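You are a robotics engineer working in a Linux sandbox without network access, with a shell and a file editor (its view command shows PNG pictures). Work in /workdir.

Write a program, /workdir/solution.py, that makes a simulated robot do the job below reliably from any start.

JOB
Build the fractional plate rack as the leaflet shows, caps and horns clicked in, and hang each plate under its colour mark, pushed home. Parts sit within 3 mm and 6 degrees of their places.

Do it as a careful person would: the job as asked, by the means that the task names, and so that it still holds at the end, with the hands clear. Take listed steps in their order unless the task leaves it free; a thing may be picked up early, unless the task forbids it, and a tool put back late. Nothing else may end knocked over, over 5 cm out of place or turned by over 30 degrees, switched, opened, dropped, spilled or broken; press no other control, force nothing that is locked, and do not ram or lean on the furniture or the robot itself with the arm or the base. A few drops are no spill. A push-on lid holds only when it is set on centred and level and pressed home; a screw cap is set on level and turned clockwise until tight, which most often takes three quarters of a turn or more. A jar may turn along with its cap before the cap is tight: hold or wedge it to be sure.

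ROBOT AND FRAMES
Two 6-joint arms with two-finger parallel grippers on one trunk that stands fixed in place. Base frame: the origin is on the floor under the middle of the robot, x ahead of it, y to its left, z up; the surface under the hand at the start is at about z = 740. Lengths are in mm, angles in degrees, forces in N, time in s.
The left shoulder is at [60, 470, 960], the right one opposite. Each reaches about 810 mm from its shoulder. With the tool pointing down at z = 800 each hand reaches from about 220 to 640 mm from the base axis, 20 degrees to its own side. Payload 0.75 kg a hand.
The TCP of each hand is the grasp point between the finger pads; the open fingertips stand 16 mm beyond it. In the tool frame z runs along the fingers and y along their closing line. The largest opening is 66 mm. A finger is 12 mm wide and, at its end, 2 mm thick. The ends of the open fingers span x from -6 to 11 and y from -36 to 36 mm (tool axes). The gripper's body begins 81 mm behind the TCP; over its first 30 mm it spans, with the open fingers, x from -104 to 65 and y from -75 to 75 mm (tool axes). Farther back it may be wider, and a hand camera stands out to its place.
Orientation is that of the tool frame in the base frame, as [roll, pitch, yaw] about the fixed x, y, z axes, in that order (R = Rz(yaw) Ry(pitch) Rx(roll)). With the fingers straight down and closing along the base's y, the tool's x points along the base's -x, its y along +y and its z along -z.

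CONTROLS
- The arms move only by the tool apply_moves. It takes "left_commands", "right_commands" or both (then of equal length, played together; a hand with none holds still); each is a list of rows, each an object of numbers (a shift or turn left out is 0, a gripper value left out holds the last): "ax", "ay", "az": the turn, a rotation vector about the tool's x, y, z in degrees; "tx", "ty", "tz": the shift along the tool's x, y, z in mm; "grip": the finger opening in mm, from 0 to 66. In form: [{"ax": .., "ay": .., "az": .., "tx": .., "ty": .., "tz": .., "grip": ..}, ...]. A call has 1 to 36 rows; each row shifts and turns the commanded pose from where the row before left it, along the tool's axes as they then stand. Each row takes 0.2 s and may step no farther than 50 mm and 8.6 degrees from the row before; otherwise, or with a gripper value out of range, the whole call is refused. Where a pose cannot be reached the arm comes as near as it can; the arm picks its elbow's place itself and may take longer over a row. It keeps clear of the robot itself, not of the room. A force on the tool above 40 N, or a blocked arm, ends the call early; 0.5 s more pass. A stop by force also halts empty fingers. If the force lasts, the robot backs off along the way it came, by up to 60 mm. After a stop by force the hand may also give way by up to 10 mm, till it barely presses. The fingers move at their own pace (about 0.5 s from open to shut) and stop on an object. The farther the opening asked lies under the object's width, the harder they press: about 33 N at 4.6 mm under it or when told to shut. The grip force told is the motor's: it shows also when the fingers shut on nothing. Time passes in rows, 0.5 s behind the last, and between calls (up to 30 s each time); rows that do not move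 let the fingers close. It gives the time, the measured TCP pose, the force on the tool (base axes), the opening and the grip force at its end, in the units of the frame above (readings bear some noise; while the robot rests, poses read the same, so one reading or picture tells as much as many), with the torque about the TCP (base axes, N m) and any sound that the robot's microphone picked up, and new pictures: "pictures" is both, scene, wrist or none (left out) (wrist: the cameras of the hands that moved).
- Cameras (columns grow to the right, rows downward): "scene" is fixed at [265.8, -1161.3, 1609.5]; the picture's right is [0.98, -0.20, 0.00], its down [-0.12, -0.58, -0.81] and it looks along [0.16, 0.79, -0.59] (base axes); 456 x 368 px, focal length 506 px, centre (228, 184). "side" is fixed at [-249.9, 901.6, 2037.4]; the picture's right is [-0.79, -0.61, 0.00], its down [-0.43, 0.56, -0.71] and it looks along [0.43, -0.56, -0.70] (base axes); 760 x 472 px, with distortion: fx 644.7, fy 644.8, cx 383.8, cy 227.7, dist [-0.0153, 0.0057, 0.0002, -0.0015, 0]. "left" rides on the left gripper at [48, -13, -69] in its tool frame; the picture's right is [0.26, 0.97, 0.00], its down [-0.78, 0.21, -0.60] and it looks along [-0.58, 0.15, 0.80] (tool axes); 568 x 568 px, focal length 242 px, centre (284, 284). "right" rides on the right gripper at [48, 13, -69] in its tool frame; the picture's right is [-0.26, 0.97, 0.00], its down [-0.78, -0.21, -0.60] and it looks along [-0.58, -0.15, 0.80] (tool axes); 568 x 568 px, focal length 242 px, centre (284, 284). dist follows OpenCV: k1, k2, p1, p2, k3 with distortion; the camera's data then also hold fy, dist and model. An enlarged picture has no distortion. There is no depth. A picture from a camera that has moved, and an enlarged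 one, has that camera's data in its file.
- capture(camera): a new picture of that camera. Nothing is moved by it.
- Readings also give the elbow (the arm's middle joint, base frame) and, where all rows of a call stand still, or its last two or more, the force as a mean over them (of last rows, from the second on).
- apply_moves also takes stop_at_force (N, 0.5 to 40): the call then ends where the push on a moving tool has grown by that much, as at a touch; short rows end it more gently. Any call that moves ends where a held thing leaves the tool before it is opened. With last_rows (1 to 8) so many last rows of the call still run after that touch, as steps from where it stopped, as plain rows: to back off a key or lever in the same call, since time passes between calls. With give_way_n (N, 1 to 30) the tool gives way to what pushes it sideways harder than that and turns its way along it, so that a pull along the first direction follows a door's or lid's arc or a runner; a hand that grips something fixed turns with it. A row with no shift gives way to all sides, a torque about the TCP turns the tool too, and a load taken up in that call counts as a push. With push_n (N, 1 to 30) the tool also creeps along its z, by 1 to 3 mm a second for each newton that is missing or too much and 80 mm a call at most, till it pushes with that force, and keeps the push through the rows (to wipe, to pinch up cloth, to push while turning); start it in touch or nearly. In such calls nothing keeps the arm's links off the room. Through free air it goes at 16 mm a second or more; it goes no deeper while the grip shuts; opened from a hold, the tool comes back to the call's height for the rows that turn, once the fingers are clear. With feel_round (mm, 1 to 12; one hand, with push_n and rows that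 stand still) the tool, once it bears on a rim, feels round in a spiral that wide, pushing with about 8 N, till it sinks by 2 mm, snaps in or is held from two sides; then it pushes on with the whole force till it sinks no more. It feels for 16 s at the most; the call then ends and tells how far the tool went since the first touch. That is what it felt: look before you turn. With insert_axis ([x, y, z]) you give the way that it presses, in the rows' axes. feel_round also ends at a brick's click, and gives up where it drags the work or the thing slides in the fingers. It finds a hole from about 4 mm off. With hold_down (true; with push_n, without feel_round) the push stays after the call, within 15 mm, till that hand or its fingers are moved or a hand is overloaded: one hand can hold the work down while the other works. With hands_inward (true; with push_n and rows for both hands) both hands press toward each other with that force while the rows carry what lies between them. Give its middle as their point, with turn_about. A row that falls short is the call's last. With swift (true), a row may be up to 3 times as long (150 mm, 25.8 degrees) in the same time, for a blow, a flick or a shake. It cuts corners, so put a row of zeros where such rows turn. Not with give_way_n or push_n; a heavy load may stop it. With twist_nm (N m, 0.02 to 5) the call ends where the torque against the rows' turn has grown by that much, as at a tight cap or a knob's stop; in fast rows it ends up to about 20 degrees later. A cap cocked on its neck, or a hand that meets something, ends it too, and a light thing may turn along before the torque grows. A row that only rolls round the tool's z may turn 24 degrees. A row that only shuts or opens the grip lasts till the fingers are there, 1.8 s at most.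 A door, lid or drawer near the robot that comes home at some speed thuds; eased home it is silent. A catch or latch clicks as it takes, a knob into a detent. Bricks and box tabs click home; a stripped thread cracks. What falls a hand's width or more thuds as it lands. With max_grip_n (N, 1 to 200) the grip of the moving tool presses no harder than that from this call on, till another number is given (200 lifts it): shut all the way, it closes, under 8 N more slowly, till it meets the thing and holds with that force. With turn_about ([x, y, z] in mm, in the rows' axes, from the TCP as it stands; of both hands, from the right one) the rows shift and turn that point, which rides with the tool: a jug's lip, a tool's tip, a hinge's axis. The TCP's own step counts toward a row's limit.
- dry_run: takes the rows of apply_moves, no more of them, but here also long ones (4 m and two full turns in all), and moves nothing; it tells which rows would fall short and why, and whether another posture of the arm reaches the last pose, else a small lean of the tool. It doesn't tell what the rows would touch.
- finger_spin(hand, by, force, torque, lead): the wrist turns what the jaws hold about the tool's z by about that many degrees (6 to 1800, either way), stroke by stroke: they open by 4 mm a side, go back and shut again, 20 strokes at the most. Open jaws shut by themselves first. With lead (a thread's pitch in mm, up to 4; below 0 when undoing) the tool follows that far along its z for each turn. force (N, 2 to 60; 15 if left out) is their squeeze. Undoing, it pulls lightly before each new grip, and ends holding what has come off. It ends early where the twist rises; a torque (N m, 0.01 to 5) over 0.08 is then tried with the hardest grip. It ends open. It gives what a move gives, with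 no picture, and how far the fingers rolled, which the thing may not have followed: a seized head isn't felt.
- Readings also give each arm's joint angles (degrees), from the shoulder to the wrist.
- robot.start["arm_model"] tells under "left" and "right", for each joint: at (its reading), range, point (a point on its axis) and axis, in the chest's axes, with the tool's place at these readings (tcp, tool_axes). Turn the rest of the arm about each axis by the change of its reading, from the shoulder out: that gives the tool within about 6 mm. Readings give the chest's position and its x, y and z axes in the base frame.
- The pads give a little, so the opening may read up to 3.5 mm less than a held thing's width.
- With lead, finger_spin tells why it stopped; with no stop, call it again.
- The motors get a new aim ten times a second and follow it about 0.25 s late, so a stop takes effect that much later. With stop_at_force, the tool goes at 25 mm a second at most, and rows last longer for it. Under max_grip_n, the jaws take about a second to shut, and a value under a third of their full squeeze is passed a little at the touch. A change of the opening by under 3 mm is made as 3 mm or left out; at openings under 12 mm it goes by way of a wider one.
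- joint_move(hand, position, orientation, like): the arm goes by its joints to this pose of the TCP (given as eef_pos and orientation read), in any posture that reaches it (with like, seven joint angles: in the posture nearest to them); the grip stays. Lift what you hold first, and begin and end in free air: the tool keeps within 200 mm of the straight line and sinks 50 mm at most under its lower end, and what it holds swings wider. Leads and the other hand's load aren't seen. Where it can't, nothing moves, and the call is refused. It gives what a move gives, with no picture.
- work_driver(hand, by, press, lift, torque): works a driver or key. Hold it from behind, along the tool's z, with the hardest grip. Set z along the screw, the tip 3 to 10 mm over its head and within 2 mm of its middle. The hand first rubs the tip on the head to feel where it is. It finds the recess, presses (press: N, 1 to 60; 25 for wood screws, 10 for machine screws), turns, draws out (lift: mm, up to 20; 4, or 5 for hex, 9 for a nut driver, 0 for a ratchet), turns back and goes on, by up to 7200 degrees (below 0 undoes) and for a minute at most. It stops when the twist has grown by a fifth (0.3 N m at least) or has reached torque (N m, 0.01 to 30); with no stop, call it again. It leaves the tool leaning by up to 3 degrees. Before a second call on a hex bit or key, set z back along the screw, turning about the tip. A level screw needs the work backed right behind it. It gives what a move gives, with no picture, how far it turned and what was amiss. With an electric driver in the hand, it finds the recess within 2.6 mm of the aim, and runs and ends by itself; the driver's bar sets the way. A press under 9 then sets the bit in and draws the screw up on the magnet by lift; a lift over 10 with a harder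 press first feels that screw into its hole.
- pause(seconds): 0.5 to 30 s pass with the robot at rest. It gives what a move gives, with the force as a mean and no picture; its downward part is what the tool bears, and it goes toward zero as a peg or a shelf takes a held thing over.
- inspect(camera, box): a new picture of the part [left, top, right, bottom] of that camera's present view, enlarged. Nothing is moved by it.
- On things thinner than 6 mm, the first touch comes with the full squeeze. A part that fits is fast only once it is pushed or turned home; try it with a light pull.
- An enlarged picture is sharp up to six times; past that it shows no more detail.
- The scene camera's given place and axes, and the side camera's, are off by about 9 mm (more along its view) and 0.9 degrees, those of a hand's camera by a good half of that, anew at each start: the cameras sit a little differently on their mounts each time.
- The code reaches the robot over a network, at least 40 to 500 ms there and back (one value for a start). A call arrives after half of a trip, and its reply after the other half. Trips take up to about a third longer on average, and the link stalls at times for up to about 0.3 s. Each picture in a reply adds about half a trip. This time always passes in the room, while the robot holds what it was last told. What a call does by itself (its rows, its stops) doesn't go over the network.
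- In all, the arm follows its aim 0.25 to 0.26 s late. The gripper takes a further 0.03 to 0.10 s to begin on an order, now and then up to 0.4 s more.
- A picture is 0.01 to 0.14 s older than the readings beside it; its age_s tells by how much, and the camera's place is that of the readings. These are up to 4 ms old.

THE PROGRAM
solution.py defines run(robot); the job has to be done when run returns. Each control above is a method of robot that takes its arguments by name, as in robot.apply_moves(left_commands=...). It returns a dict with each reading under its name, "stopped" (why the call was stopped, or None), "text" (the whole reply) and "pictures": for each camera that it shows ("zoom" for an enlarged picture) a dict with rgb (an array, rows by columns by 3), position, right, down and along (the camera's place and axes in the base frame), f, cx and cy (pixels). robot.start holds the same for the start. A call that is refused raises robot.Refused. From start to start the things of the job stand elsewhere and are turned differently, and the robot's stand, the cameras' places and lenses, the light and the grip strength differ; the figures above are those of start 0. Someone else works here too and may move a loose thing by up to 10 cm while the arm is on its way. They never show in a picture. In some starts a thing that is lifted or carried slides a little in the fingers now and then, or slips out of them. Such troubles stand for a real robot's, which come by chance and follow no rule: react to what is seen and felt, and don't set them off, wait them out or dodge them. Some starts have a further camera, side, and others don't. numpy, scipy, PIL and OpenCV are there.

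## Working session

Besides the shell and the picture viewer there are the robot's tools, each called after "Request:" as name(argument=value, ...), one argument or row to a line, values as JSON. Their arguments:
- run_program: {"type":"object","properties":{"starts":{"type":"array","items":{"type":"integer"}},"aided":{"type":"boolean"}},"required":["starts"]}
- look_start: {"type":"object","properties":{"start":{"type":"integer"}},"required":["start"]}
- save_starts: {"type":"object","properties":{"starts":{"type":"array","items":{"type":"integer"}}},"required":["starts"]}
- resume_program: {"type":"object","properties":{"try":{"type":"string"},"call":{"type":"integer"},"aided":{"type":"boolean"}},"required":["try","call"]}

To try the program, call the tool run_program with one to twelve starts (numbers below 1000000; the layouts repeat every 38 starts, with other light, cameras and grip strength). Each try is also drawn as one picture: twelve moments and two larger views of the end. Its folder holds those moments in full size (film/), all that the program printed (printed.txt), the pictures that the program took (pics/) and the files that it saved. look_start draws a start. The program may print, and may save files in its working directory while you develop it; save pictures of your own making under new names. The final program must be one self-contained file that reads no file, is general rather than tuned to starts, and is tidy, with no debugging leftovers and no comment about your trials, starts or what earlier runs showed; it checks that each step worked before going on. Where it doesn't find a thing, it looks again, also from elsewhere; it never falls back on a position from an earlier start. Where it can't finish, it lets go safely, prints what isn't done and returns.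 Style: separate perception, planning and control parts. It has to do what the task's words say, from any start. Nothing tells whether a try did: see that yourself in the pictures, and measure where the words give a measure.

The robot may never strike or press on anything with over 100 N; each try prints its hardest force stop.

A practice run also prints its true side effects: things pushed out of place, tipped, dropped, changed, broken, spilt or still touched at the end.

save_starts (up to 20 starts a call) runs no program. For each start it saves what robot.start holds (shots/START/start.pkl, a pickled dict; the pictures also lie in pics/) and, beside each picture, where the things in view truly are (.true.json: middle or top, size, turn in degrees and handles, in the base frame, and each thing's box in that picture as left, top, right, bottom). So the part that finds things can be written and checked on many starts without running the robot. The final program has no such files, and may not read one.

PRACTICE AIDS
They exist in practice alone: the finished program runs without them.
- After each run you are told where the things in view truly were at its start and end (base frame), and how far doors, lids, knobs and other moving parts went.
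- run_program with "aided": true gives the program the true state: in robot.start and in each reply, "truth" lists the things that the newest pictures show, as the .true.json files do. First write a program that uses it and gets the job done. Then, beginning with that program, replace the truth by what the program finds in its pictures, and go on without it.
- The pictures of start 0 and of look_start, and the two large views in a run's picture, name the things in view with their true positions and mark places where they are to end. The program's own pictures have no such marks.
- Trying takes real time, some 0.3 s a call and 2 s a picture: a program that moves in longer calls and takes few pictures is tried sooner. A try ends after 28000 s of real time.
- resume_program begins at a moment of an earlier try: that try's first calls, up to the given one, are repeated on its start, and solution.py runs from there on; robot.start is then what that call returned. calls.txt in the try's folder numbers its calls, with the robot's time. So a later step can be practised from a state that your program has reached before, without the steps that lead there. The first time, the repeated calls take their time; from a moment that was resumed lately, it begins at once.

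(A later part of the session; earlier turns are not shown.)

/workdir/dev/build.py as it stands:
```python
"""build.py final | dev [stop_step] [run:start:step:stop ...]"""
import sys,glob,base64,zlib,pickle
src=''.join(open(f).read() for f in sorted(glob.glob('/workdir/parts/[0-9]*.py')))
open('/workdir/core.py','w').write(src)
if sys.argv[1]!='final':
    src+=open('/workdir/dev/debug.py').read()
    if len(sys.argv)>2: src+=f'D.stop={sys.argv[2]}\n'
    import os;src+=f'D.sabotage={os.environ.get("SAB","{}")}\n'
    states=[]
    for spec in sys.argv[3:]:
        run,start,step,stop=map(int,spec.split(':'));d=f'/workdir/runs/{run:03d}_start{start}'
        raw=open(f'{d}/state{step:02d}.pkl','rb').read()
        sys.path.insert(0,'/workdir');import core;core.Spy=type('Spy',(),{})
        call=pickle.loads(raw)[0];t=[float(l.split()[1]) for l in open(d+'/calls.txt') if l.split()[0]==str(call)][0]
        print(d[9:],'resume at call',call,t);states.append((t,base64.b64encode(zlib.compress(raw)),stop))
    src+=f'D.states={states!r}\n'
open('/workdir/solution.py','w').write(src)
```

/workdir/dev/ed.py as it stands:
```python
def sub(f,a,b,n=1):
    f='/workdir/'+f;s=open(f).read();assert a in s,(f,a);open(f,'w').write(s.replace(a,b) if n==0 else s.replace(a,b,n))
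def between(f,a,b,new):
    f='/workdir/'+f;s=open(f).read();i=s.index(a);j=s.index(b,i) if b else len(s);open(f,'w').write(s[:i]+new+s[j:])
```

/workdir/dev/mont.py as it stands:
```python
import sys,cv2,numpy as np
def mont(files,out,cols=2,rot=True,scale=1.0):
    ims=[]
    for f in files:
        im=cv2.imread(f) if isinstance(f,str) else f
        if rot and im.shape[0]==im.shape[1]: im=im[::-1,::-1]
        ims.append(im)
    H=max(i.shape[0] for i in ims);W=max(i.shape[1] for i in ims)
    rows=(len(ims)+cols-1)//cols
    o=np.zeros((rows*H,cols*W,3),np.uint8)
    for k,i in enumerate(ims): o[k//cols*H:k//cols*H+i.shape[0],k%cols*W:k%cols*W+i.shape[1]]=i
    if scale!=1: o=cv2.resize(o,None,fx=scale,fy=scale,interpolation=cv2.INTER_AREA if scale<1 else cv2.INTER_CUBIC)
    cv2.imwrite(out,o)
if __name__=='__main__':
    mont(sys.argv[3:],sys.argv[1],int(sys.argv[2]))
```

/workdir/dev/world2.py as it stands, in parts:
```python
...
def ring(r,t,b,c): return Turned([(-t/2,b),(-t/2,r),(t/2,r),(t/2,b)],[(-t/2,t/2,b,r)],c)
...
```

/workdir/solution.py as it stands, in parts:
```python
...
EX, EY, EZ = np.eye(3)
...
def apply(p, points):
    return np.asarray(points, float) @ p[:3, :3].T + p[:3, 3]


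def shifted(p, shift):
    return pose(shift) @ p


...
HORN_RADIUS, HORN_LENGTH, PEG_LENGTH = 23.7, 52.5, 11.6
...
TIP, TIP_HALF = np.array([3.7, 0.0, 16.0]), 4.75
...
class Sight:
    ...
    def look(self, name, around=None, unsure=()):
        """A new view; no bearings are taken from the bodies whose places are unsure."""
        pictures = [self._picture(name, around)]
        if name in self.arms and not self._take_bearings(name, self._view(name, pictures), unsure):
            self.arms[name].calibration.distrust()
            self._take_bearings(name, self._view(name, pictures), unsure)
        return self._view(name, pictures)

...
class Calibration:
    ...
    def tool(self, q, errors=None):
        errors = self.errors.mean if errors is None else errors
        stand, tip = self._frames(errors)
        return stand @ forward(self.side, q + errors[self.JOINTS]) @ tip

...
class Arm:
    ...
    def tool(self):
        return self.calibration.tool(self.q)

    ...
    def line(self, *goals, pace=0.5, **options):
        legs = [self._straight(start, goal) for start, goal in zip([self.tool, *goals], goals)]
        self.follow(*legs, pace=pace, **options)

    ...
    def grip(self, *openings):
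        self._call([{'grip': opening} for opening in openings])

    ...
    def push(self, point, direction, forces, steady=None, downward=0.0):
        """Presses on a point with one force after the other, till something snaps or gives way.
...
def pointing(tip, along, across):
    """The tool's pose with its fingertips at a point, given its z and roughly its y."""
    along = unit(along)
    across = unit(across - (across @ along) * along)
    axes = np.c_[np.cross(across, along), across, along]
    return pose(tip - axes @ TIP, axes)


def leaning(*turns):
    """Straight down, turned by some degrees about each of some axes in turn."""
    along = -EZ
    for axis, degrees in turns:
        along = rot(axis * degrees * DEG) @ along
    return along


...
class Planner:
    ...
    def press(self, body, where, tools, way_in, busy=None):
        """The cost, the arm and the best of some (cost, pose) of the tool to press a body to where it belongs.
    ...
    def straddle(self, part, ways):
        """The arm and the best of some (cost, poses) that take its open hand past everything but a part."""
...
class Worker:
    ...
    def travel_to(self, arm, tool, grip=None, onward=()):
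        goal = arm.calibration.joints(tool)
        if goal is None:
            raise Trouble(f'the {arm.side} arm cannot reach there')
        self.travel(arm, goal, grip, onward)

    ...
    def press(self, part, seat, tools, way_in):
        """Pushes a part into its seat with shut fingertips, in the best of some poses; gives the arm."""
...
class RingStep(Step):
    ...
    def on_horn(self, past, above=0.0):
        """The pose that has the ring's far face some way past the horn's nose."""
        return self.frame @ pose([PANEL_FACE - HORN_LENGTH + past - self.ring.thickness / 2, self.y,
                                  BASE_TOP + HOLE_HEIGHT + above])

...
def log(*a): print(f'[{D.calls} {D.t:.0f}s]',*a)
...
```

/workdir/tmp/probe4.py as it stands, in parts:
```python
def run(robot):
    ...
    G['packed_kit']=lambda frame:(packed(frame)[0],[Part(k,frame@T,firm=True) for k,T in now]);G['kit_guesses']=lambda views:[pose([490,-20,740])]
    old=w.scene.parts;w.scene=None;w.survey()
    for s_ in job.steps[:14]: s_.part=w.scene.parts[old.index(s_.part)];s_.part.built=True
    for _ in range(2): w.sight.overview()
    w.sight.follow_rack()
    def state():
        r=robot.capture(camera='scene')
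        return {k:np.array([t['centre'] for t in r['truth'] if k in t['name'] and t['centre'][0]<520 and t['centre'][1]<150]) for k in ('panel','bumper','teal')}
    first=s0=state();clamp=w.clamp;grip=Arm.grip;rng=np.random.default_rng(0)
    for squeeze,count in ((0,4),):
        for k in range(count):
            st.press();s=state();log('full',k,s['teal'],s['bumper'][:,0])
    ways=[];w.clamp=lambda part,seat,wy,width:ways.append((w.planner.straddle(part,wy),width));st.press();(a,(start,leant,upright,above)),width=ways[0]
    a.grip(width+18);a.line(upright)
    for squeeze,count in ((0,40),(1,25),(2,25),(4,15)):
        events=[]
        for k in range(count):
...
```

```bash
cd /workdir; ./py - <<'E'
from ed import *
s=open('tmp/probe4.py').read()
s=s[:s.index("    first=s0=state()")]+'''    rng=np.random.default_rng(0);T0=None
    ways=[];w.clamp=lambda part,seat,wy,width:ways.append((w.planner.straddle(part,wy),width));st.press();(a,(start,leant,upright,above)),width=ways[0]
    face=st.on_horn(st.free-st.ring.thickness/2);tip=face@pointing([-1,0,HORN_RADIUS+4.5],leaning((EY,-40)),np.sign(upright[0,1])*EX)
    def changed(s,s0):
        return max(min(np.linalg.norm(p-q) for q in s0[j]) for j in s for p in s[j] if len(s0[j])==len(s[j])) if any(len(s0[j])==len(s[j]) for j in s) else 0
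    first=state()
    for mode,count in (('clamp',70),('tip',70),('clamp',70),('tip',70)):
        events=[]
        if mode=='clamp': w.travel_to(a,above,width+18);w.sight.look(a.side);a.line(upright)
        else: w.travel_to(a,shifted(tip,-40*EX),0);w.sight.look(a.side);a.line(shifted(tip,-9*EX))
        s0=state()
        for k in range(count):
          try:
            if mode=='clamp':
                a.line(shifted(upright,rng.uniform(-1.5,1.5,3)+1*EZ),touching=True)
                a.grip(width+5,width-3);got=(a.opening,a.reply[a.side+'_grasp_force']);a.grip(width+18)
            else:
                d=np.r_[0,rng.uniform(-2,2,2)];a.line(shifted(tip,d+EX),pace=.25,touching=True);p=a.tool[:3,3];a.push(apply(a.tool,TIP),EX,(6,8));got=a.tool[:3,3]-p;a.line(shifted(tip,d-9*EX))
          except Trouble as t: _print(mode,k,t)
          if k%3==2:
            s=state();ch=changed(s,s0);s0=s
            log('CYCLE',mode,k,got,ch,s['teal'])
            if ch>1.8: events.append((k,round(float(ch),1)))
            if len(s['panel']) and abs(s['panel']-first['panel']).max()>3: _print('big event',mode,k,events);return
        _print(mode,count,'events',events)
        a.line(above if mode=='clamp' else shifted(tip,-45*EX))
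'''
open('tmp/probe5.py','w').write(s)
E
./py dev/build.py dev; cat tmp/probe5.py >> solution.py
```

```text
(no output)
```

Request:
resume_program(
  try="046_start250",
  call=479,
  aided=true,
)

```text
start 250: the program ran to its end; ended at 2491 s after 1259 calls; force stops 1, the hardest at 49 N; side effects: none; picture: runs/056_start250/film.png
truly, at the start (base frame, mm): plywood back panel middle [595.0, -20.0, 796.0], turned -90.0 degrees; rubber bumper middle [415.0, -412.0, 779.0], turned -90.0 degrees; orange eighth-kilo plate middle [415.0, 243.0, 788.0], turned -90.0 degrees; orange eighth-kilo plate middle [487.0, 243.0, 788.0], turned -90.0 degrees; orange eighth-kilo plate middle [451.0, 363.0, 788.0], turned -90.0 degrees; orange eighth-kilo plate middle [523.0, 363.0, 788.0], turned -90.0 degrees; rubber bumper middle [451.0, -412.0, 779.0], turned -90.0 degrees; teal quarter-kilo plate middle [451.0, 242.0, 792.0], turned -90.0 degrees; teal quarter-kilo plate middle [559.0, 242.0, 792.0], turned -90.0 degrees; teal quarter-kilo plate middle [415.0, 362.0, 792.0], turned -90.0 degrees; teal quarter-kilo plate middle [559.0, 362.0, 792.0], turned -90.0 degrees; rubber bumper middle [487.0, -411.0, 779.0], turned -90.0 degrees; white half-kilo plate middle [523.0, 242.0, 796.0], turned -90.0 degrees; white half-kilo plate middle [487.0, 362.0, 796.0], turned -90.0 degrees; channel cap middle [337.0, 3.0, 747.0], turned 16.0 degrees; channel cap middle [567.0, -545.0, 747.0], turned -80.0 degrees
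truly, at the end (base frame, mm): plywood back panel middle [491.0, -19.0, 802.0], turned -90.0 degrees; rubber bumper middle [479.0, 93.0, 807.0], turned -89.0 degrees; orange eighth-kilo plate middle [473.0, 93.0, 806.0], turned -90.0 degrees; orange eighth-kilo plate middle [469.0, 93.0, 806.0], turned -90.0 degrees; orange eighth-kilo plate middle [465.0, 93.0, 806.0], turned -90.0 degrees; orange eighth-kilo plate middle [459.0, 93.0, 806.0], turned -92.0 degrees; rubber bumper middle [479.0, -19.0, 807.0], turned -91.0 degrees; teal quarter-kilo plate middle [471.0, -19.0, 806.0], turned -90.0 degrees; teal quarter-kilo plate middle [559.0, 242.0, 792.0], turned -90.0 degrees; teal quarter-kilo plate middle [415.0, 362.0, 792.0], turned -90.0 degrees; teal quarter-kilo plate middle [559.0, 362.0, 792.0], turned -90.0 degrees; rubber bumper middle [479.0, -131.0, 807.0], turned -91.0 degrees; white half-kilo plate middle [523.0, 242.0, 796.0], turned -90.0 degrees; white half-kilo plate middle [487.0, 362.0, 796.0], turned -90.0 degrees; channel cap middle [492.0, 147.0, 850.0], turned -91.0 degrees; channel cap middle [491.0, -187.0, 850.0], turned 90.0 degrees
clamp 70 events []
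tip 70 events [(2, 2.0)]
clamp 70 events []
tip 70 events [(5, 2.0)]
```

```bash
cd /workdir; tail -12 runs/046_start250/calls.txt | tr '\n' ';'; ls runs/046_start250/film; ./py dev/mont.py tmp/m.png 2 $(ls runs/046_start250/film/* | tail -1) $(ls runs/046_start255/film/* | tail -3); tail -40 runs/046_start255/calls.txt | tr '\n' ';'
```

```text
1071 1889.4 s capture;1072 1891.2 s apply_moves;1073 1892.7 s apply_moves;1074 1894.3 s apply_moves;1075 1895.9 s apply_moves;1076 1897.0 s apply_moves;1077 1898.6 s apply_moves;1078 1903.1 s apply_moves;1079 1903.4 s capture;1080 1904.1 s inspect;1081 1909.6 s apply_moves;1082 1914.0 s apply_moves;00_0s.png
01_49s.png
02_130s.png
03_213s.png
04_417s.png
05_637s.png
06_872s.png
07_994s.png
08_1332s.png
09_1519s.png
10_1782s.png
11_1914s.png
315 515.8 s apply_moves;316 515.9 s capture;317 516.2 s inspect;318 521.5 s apply_moves;319 521.6 s capture;320 523.2 s apply_moves;321 523.3 s capture;322 524.6 s apply_moves;323 525.6 s apply_moves;324 526.6 s apply_moves;325 528.3 s apply_moves;326 528.5 s capture;327 528.8 s capture;328 529.3 s capture;329 529.5 s capture;330 530.0 s capture;331 530.2 s capture;332 530.7 s capture;333 530.9 s capture;334 531.4 s capture;335 531.6 s capture;336 532.1 s capture;337 532.3 s capture;338 532.8 s capture;339 533.0 s capture;340 534.5 s apply_moves;341 537.5 s apply_moves;342 537.6 s capture;343 537.8 s inspect;344 539.6 s apply_moves;345 539.7 s capture;346 539.8 s inspect;347 541.4 s apply_moves;348 542.8 s apply_moves;349 544.2 s apply_moves;350 545.8 s apply_moves;351 547.9 s apply_moves;352 549.5 s apply_moves;353 552.5 s apply_moves;354 557.0 s apply_moves;
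```

View /workdir/tmp/m.png

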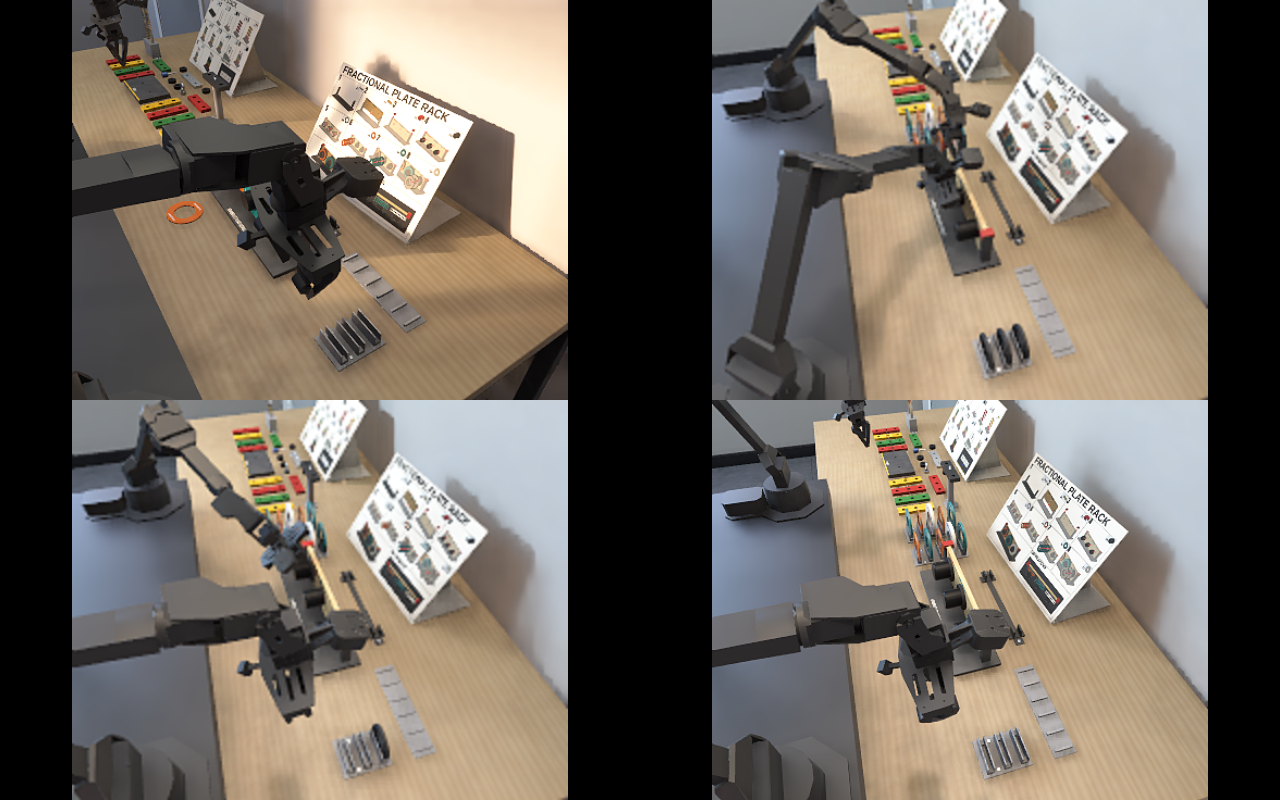

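```bash
cd /workdir && wc -l parts/* && cat parts/80_job.py
```

```text
   267 parts/10_geometry.py
   181 parts/20_models.py
   375 parts/30_perception.py
   200 parts/35_sight.py
   188 parts/40_arm.py
   199 parts/50_control.py
   500 parts/60_planning.py
   261 parts/70_handling.py
   480 parts/80_job.py
  2651 total


# ======================================================================================
# The job: the leaflet's steps
# ======================================================================================

class Step:
    """One part to be brought to its seat.  The subclasses say where that is and how the part goes in.

    `inserted`: the part sits in its guides.  `short`: it has yet to be pushed home there.
    """

    kind, clicks, shoves = None, False, False
    NEAR, TILT = 1.8, 4 * DEG
    SHORTFALLS, PLAY = (0, 5, 10), (2, 3)

    def __init__(self, worker, name):
        self.worker, self.name = worker, name
        self.part = self.origin = self.arm = None
        self.inserted = self.short = False
        self.snaps = np.inf

    @property
    def done(self):
        return bool(self.part and self.part.built)

    @property
    def clicked(self):
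        return self.clicks and self.worker.link.heard['snap'] > self.snaps

    @property
    def frame(self):
        return self.worker.scene.base.pose

    def direction(self, axis):
        return self.frame[:3, :3] @ axis

    def own_seat(self):
        """The seat, turned as the part lies."""
        return most_alike(self.kind, self.seat, self.part.pose)

    def offset(self):
        """How far the part lies from its seat, along the rack's axes, and by how much it is turned."""
        way = difference(self.part.pose, self.own_seat())
        return way[:3] @ self.frame[:3, :3], np.linalg.norm(way[3:])

    def spares(self):
        return [part for part in self.worker.scene.parts if part.kind == self.kind and not part.built]

    def fetch(self):
        """Gets a fitting part into a hand that can put it in; gives the plan for that."""
        worker = self.worker
        for _ in range(3):
            if not (self.part and worker.holder(self.part)):
                self.part, plan = worker.planner.picking(self.spares(), self.place)
                self.origin = self.part.pose
                worker.pick_up(self.part, plan)
            arm = worker.holder(self.part)
            plan = worker.planner.placing(arm, self.place)
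            if plan.arm:
                return plan
            (worker.put_down if self.kind == 'cap' else worker.hand_over)(arm, self.place)
        raise Trouble(f'the {self.kind} cannot be brought to its place')

    def put_in(self):
        """Fetches the part and inserts it; one that has not gone in is drawn back, one that has clicked never is."""
        worker, plan = self.worker, self.fetch()
        self.arm, watcher = plan.arm, worker.carry(plan, self.place)
        self.snaps = worker.link.heard['snap']
        try:
            self.insert(self.arm, watcher)
        except Trouble:
            if not self.clicked:
                self.back_out()
                raise
        self.inserted, self.short = True, self.kind in RINGS
        if self.arm.held:
            worker.let_go(self.arm)

    def back_out(self):
        place, arm = self.place, self.arm
        if arm.held:
            out, start = -unit(place.way_in), place.pose[:3, 3] - place.way_in
            arm.line(shifted(arm.tool, max((start - self.part.position) @ out, 0) * out))

    def attempt(self):
        """Goes on with the step from where it stands, and looks whether the part is then in its seat."""
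        if not self.inserted:
            self.put_in()
        if self.short:
            self.arm, self.short = self.press(), False
        self.check()

    def check(self):
        worker, part = self.worker, self.part
        watcher = worker.watch(self.arm, part, self.seat)
        if self.shoves:
            worker.sight.follow_rack()
        part.pose = self.own_seat()
        if not worker.sight.locate(part, self.nearly_seated(), worker.views_of(part, self.arm, watcher),
                                   spread(*self.PLAY)):
            raise Trouble(f'the {self.kind} is not to be seen in its place')
        if self.is_seated():
            part.pose, part.built, part.firm = self.own_seat(), True, True
        elif self.clicks:
            raise Trouble(f'the {self.kind} is not in its seat')
        self.short = not part.built

    def is_seated(self):
        shift, turn = self.offset()
        return np.linalg.norm(shift) < self.NEAR and turn < self.TILT

    def nearly_seated(self):
        return [shifted(self.own_seat(), -back * unit(self.place.way_in)) for back in self.SHORTFALLS]

    def recover(self):
        """Finds out where the rack and the part are after a trouble."""
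        worker, part = self.worker, self.part
        worker.sight.follow_rack()
        if not part:
            for spare in self.spares():
                worker.find(spare)
        elif not worker.holder(part):
            guesses = self.nearly_seated() + ([] if self.kind == 'cap' else [self.origin])
            worker.find(part, [guess for guess in guesses if np.linalg.norm(guess[:2, 3] - part.position[:2]) < 50])
            self.inserted = self.arm is not None and self.is_inserted()
            self.short = self.inserted and not self.clicks

    def is_inserted(self):
        if self.clicks:
            return self.clicked and self.is_seated()
        (shift, turn), inward = self.offset(), unit(self.place.way_in) @ self.frame[:3, :3]
        return (np.linalg.norm(np.cross(shift, inward)) < 5 and -shift @ inward < self.SHORTFALLS[-1] + 2
                and turn < 25 * DEG)

    def lead(self, arm, *poses):
        """Leads the held part slowly through some poses, in which it may touch the rack."""
        arm.line(*(self.worker.tool_for(arm, goal) for goal in poses), pace=0.2, touching=True)


class PanelStep(Step):
    """The panel slides down between the posts."""

    kind = 'panel'
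    CORNERS = np.array([(0, s * PANEL_HALF, 0) for s in SIDES])
    NEAR, SHORTFALLS = 2.5, (0, 5, 10, 25, 40)

    @property
    def seat(self):
        return self.frame @ pose([0, 0, BASE_TOP])

    @property
    def place(self):
        return Place(self.seat, -(POST_TOP - BASE_TOP + 16) * EZ)

    def insert(self, arm, watcher):
        """One corner goes in first and finds its post's web, which leaves all the play for the other."""
        end = np.sign(SHOULDERS[arm.side][1])

        def slanted(first, second, gap):
            tilt = rot(EX * end * (first - second) / (2 * PANEL_HALF))
            return self.frame @ pose([0, end * (1 - gap), POST_TOP + (first + second) / 2], tilt)

        self.worker.line_up(arm, watcher, slanted(5, 20, 4), -EZ, self.CORNERS, 1.3)
        self.lead(arm, slanted(-5, 10, 4), slanted(-7, 7, -2.2))
        self.worker.measure_load(arm, watcher)
        self.lead(arm, slanted(-8, 2, -2))
        self.lead(arm, slanted(-13, -7, -2), slanted(-22, -22, -1))
        self.worker.measure_load(arm, watcher)
        if apply(arm.held.pose, self.CORNERS)[:, 2].max() > TABLE_Z + POST_TOP - 8:
            raise Trouble('the panel has caught on a post')
        self.lead(arm, shifted(self.seat, -2 * EZ))

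    def press(self):
        top = apply(self.seat, PANEL_HEIGHT * EZ)
        way_in = -(self.offset()[0][2] + 15) * EZ
        return self.worker.press(self.part, self.seat, touches([(0, top)], -EZ, 140), way_in)


class ClickStep(Step):
    """A part that clicks in.  It is pushed by the hand that holds it, since fingertips would dig into it."""

    clicks = True

    def push_again(self):
        """Takes hold of the part in its seat and pushes it, in case it has come loose there."""
        worker, part = self.worker, self.part
        plan = worker.planner.transfer(part, [self.place._replace(pose=part.pose, taking=True)])
        if plan.arm:
            worker.grasp(part, plan)
            try:
                self.push_home(plan.arm)
            finally:
                worker.let_go(plan.arm)


class CapStep(ClickStep):
    """A cap goes astride a post and clicks."""

    kind = 'cap'
    FEET = np.array([(s * 12.5, 0, CAP_TOP - CAP_HEIGHT) for s in SIDES])
    NEAR, TILT, FORCES = 3.0, 8 * DEG, (20, 24, 28)

    def __init__(self, worker, name, y):
        super().__init__(worker, name)
        self.y = y

    @property
    def seat(self):
        return self.frame @ pose([0, self.y, POST_TOP + 1])

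    @property
    def place(self):
        return Place(self.seat, -28 * EZ)

    def spares(self):
        """Caps lie anywhere on the table, so one may have yet to be found."""
        if not super().spares():
            cap = Part('cap', np.eye(4))
            self.worker.find(cap)
            self.worker.scene.parts.append(cap)
        return super().spares()

    def slanted(self, tilt, gap, height):
        """The pose that has the near leg's foot some way before the post and above its top."""
        foot = pose([-POST_HALF - gap, self.y, POST_TOP + height], rot(-tilt * DEG * EY))
        return self.frame @ foot @ pose(-self.FEET[0])

    def insert(self, arm, watcher):
        """The near leg goes down first and finds the post, which leaves all the play for the far one."""
        self.worker.line_up(arm, watcher, self.slanted(18, 3.5, 4), -EZ, self.FEET, 1.5)
        self.lead(arm, self.slanted(18, 3.5, -4.5), self.slanted(18, -1.5, -4.5))
        self.lead(arm, self.slanted(8, -1.5, -5.5), self.slanted(0, 1, -8))
        for force in self.FORCES:
            self.worker.measure_load(arm, watcher)
            if self.offset()[0][2] > 6:
                raise Trouble('the cap has caught on the post')
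            self.centre(arm)
            arm.push(self.part.position, -EZ, [force])
            if self.clicked:
                return
        raise Trouble('the cap has not clicked in')

    def push_home(self, arm):
        arm.push(self.part.position, -EZ, self.FORCES)

    def centre(self, arm):
        """Sets the cap down on the middle of the post, since nothing guides it along the panel."""
        aim = shifted(self.seat, -0.5 * EZ)
        for _ in range(5):
            self.lead(arm, shifted(aim, 4 * EZ), aim)
            aside = self.offset()[0][1]
            if abs(aside) < 0.8:
                return
            aim = shifted(aim, self.direction(-0.5 * aside * EY))


class HornStep(ClickStep):
    """A horn's peg goes into a hole of the panel and clicks, while the other hand keeps the rack from sliding."""

    kind, shoves = 'horn', True
    ENDS = np.array([(-HORN_LENGTH / 4, 0, 0), (HORN_LENGTH / 2 + PEG_LENGTH, 0, 0)])
    NEAR, TILT, FORCES = 3.0, 6 * DEG, (17, 21, 25, 29, 33)
    WIDEST, DOWNWARD = 475.0, 3.5
    PECKS = ((1, 0), (3.5, 0), (1, 2.5), (1, -2.5), (-2, 0))

    def __init__(self, worker, name, mark):
        super().__init__(worker, name)
        self.y = MARKS[mark]

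    @property
    def seat(self):
        return self.frame @ pose([PANEL_FACE - HORN_LENGTH / 2, self.y, BASE_TOP + HOLE_HEIGHT])

    @property
    def place(self):
        """An arm's waist can only push the horn home if that lies not too far to its side."""
        sides = [side for side, shoulder in SHOULDERS.items() if abs(self.seat[1, 3] - shoulder[1]) < self.WIDEST]
        return Place(self.seat, self.direction((PEG_LENGTH + 16) * EX), sides=sides)

    def spots(self):
        """Where the rack can be held down: best near the horn and on the panel, which might else lift a cap."""
        def row(x, z, reach, cost):
            return [(cost + abs(y - 1.6 * self.y) / 25, apply(self.frame, [x, y, z]))
                    for y in range(-reach, reach + 1, 30)]

        scene = self.worker.scene
        return {scene.base: row(-68, BASE_TOP, 180, 6), scene.panel: row(0, BASE_TOP + PANEL_HEIGHT, 135, 0)}

    def before_hole(self, arm, gap, aside, up):
        """The pose that has the peg's tip some way before the panel, toward the arm's side, and up."""
        return shifted(self.seat, self.direction([-PEG_LENGTH - gap, aside * np.sign(SHOULDERS[arm.side][1]), up]))

    def insert(self, arm, watcher):
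        self.worker.line_up(arm, watcher, self.before_hole(arm, 4, *self.PECKS[0]), self.direction(EX), self.ENDS, 1.2)
        self.push_home(arm, self.feel_in)
        if not self.clicked:
            raise Trouble('the horn has not clicked in')

    def push_home(self, arm, lead_in=None):
        with self.worker.holding_down(arm, self.spots()) as steady:
            if lead_in:
                lead_in(arm)
            shoulder = apply(self.part.pose, HORN_LENGTH / 2 * EX)
            arm.push(shoulder, self.direction(EX), self.FORCES, steady, self.DOWNWARD)

    def feel_in(self, arm):
        """Leads the peg into its hole; where it bears on the rim, tries again a little to each side.

        An arm that is held up gives way from its own side, so it is on that side that the rim guides the peg in.
        """
        inward, ends = self.direction(EX), apply(arm.hold, self.ENDS)
        for peck in self.PECKS:
            start = self.worker.tool_for(arm, self.before_hole(arm, 4, *peck))
            if arm.miss(start, inward, ends) > 1.5:
                arm.settle(start, inward, 1.2, ends)
            self.lead(arm, self.before_hole(arm, -3, *peck), self.seat)
            if self.offset()[0][0] > 4 - PEG_LENGTH:
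                return
        raise Trouble('the horn has caught on its way in')


class RingStep(Step):
    """A bumper or a plate is hung on a horn, in front of what hangs there, and pushed home."""

    SHORTFALLS = (-4, 0, 4, 9, 14, 20, 26, 32, 38)
    PLAY = ([2, 0.8, 0.8], [0.1, 1.5, 2])

    def __init__(self, worker, name, kind, mark, stack):
        super().__init__(worker, name)
        self.kind, self.ring, self.y = kind, RINGS[kind], MARKS[mark]
        self.free, self.presses = HORN_LENGTH - stack, 0
        self.hung = min(self.ring.thickness + 8, self.free - 13)

    def on_horn(self, past, above=0.0):
        """The pose that has the ring's far face some way past the horn's nose."""
        return self.frame @ pose([PANEL_FACE - HORN_LENGTH + past - self.ring.thickness / 2, self.y,
                                  BASE_TOP + HOLE_HEIGHT + above])

    def past(self):
        return self.free + self.offset()[0][0]

    @property
    def seat(self):
        return self.on_horn(self.free, HORN_RADIUS - self.ring.bore)

    @property
    def place(self):
        return Place(self.on_horn(self.hung), self.direction((self.hung + 12) * EX))

    def insert(self, arm, watcher):
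        """The ring goes on by short stages, so that it presses but lightly if it catches."""
        self.worker.line_up(arm, watcher, self.threading(arm, -4), self.direction(EX), np.zeros((1, 3)), 1.2)
        for past in np.r_[np.linspace(4, self.hung + 1, 3), self.hung + 5]:
            self.lead(arm, self.threading(arm, past))
            if self.past() > self.hung - 2:
                self.lead(arm, self.on_horn(self.past(), HORN_RADIUS - self.ring.bore))
                return
            if self.past() < past - 7:
                break
        raise Trouble(f'the {self.kind} has caught on the horn')

    def threading(self, arm, past):
        """The pose some way on the horn in which the ring slides best.

        It keeps the fingertips off the horn.  The ring is also held toward the arm's side and up,
        since friction then bends the arm so as to ease it; on the other side it would lock.
        """
        tips = apply(arm.tool, np.linspace(*FINGER[:2], 5)) - self.part.position
        axis = self.part.pose[:3, 0]
        inmost = min(tips - np.outer(tips @ axis, axis), key=np.linalg.norm)
        easing = np.interp(past, [0, 12], [1.3, 3.0]) * unit([0, np.sign(SHOULDERS[arm.side][1]), 0.5])
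        return shifted(self.on_horn(past), easing + unit(inmost) * max(self.ring.bore - np.linalg.norm(inmost), 0) / 2)

    def is_seated(self):
        """The cameras may see a ring a little short of its seat, so this counts less the oftener it was pressed."""
        (deep, _, _), turn = self.offset()
        return deep > -self.NEAR * np.clip(self.presses, 1, 3) and turn < self.TILT

    def press(self):
        """The hand stands a little toward the robot, so that it is the panel that its fingers meet first."""
        self.presses += 1
        width = HORN_LENGTH - self.free + self.ring.thickness - 2 * PANEL_FACE
        middle = self.frame @ pose([-PANEL_FACE - width / 2 - 2, self.y, BASE_TOP + HOLE_HEIGHT])
        run_up = max(self.free - self.past() + width / 2 - 33, 0) + 10
        return self.worker.clamp(self.part, self.own_seat(), straddles(middle, run_up), width)


class Job:
    """The leaflet's steps in their order."""

    TRIES = 8

    def __init__(self, worker):
        self.worker = worker
        self.steps = [PanelStep(worker, 'the panel')]
        self.steps += [CapStep(worker, f'the {side} cap', y) for side, y in (('left', POST_Y), ('right', -POST_Y))]
        self.outermost = self.steps[1:]
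        self.steps += [HornStep(worker, f'the horn under the {mark} mark', mark)
                       for mark in ('white', 'orange', 'teal')]
        self.steps += [RingStep(worker, f'the bumper under the {mark} mark', 'bumper', mark, 0) for mark in MARKS]
        for mark, count in (('orange', 4), ('teal', 4), ('white', 2)):
            self.steps += [RingStep(worker, f'{mark} plate {k + 1}', mark, mark,
                                    RINGS['bumper'].thickness + k * RINGS[mark].thickness) for k in range(count)]
            self.outermost.append(self.steps[-1])

    def prepare(self):
        """Finds the kit, the panel, the leaflet, and those of the caps that are in view."""
        worker = self.worker
        worker.survey()
        worker.find(worker.scene.panel)
        worker.sight.find_leaflet()
        for _ in range(2):
            fits = worker.sight.search(Part('cap', np.eye(4)))
            worker.scene.parts += [Part('cap', fit.pose) for fit in fits if fit.plain]

    def do(self, step, troubled=False):
        for _ in range(self.TRIES):
            try:
                if troubled:
                    step.recover()
                    troubled = False
                step.attempt()
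                if step.done:
                    return
            except FAILURES as trouble:
                print(f'{step.name}: {trouble}')
                troubled = True
        raise Trouble(f'{step.name} could not be put in')

    def review(self, steps):
        """Looks whether the parts of some finished steps are still in their seats, and puts back those that are not."""
        for step in steps:
            step.part.built = step.part.firm = False
            step.arm = self.worker.arms['right' if step.seat[1, 3] > 0 else 'left']
            self.do(step)

    def refasten(self, near):
        """If a part has been heard to pop out, pushes one after the other, the likeliest first, till one clicks."""
        heard, steps = self.worker.link.heard, [step for step in self.steps if step.clicks and step.done]
        steps.sort(key=lambda step: (step.kind != 'cap', np.linalg.norm(step.seat[:3, 3] - near)))
        if heard['snap'] - heard['pop'] < len(steps):
            for step in steps:
                if heard['snap'] - heard['pop'] < len(steps):
                    with suppress(Trouble):
                        step.push_again()
            self.review(steps)
        heard['pop'] = heard['snap'] - len(steps)

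    def build(self):
        for step in self.steps:
            if not step.done:
                self.do(step)
                self.refasten(step.seat[:3, 3])
        self.review(self.outermost)

    def leave(self):
        """Puts down what is still in a hand, and takes the hands clear of the rack."""
        worker = self.worker
        for step in self.steps:
            put_back = partial(worker.put_back, origin=step.origin)
            for put in (put_back, put_back, worker.lay_down):
                if step.part and worker.holder(step.part):
                    with suppress(*FAILURES):
                        put(worker.holder(step.part))
        if worker.planner and not any(arm.held for arm in worker.arms.values()):
            with suppress(*FAILURES):
                worker.stand_back()


def run(robot):
    job = Job(Worker(robot))
    try:
        job.prepare()
        job.build()
    except FAILURES as trouble:
        print(f'Stopped: {trouble}.')
    job.leave()
    undone = ', '.join(step.name for step in job.steps if not step.done)
    print(f'Not done: {undone}.' if undone else 'The rack is built and every plate hangs in its place.')
```

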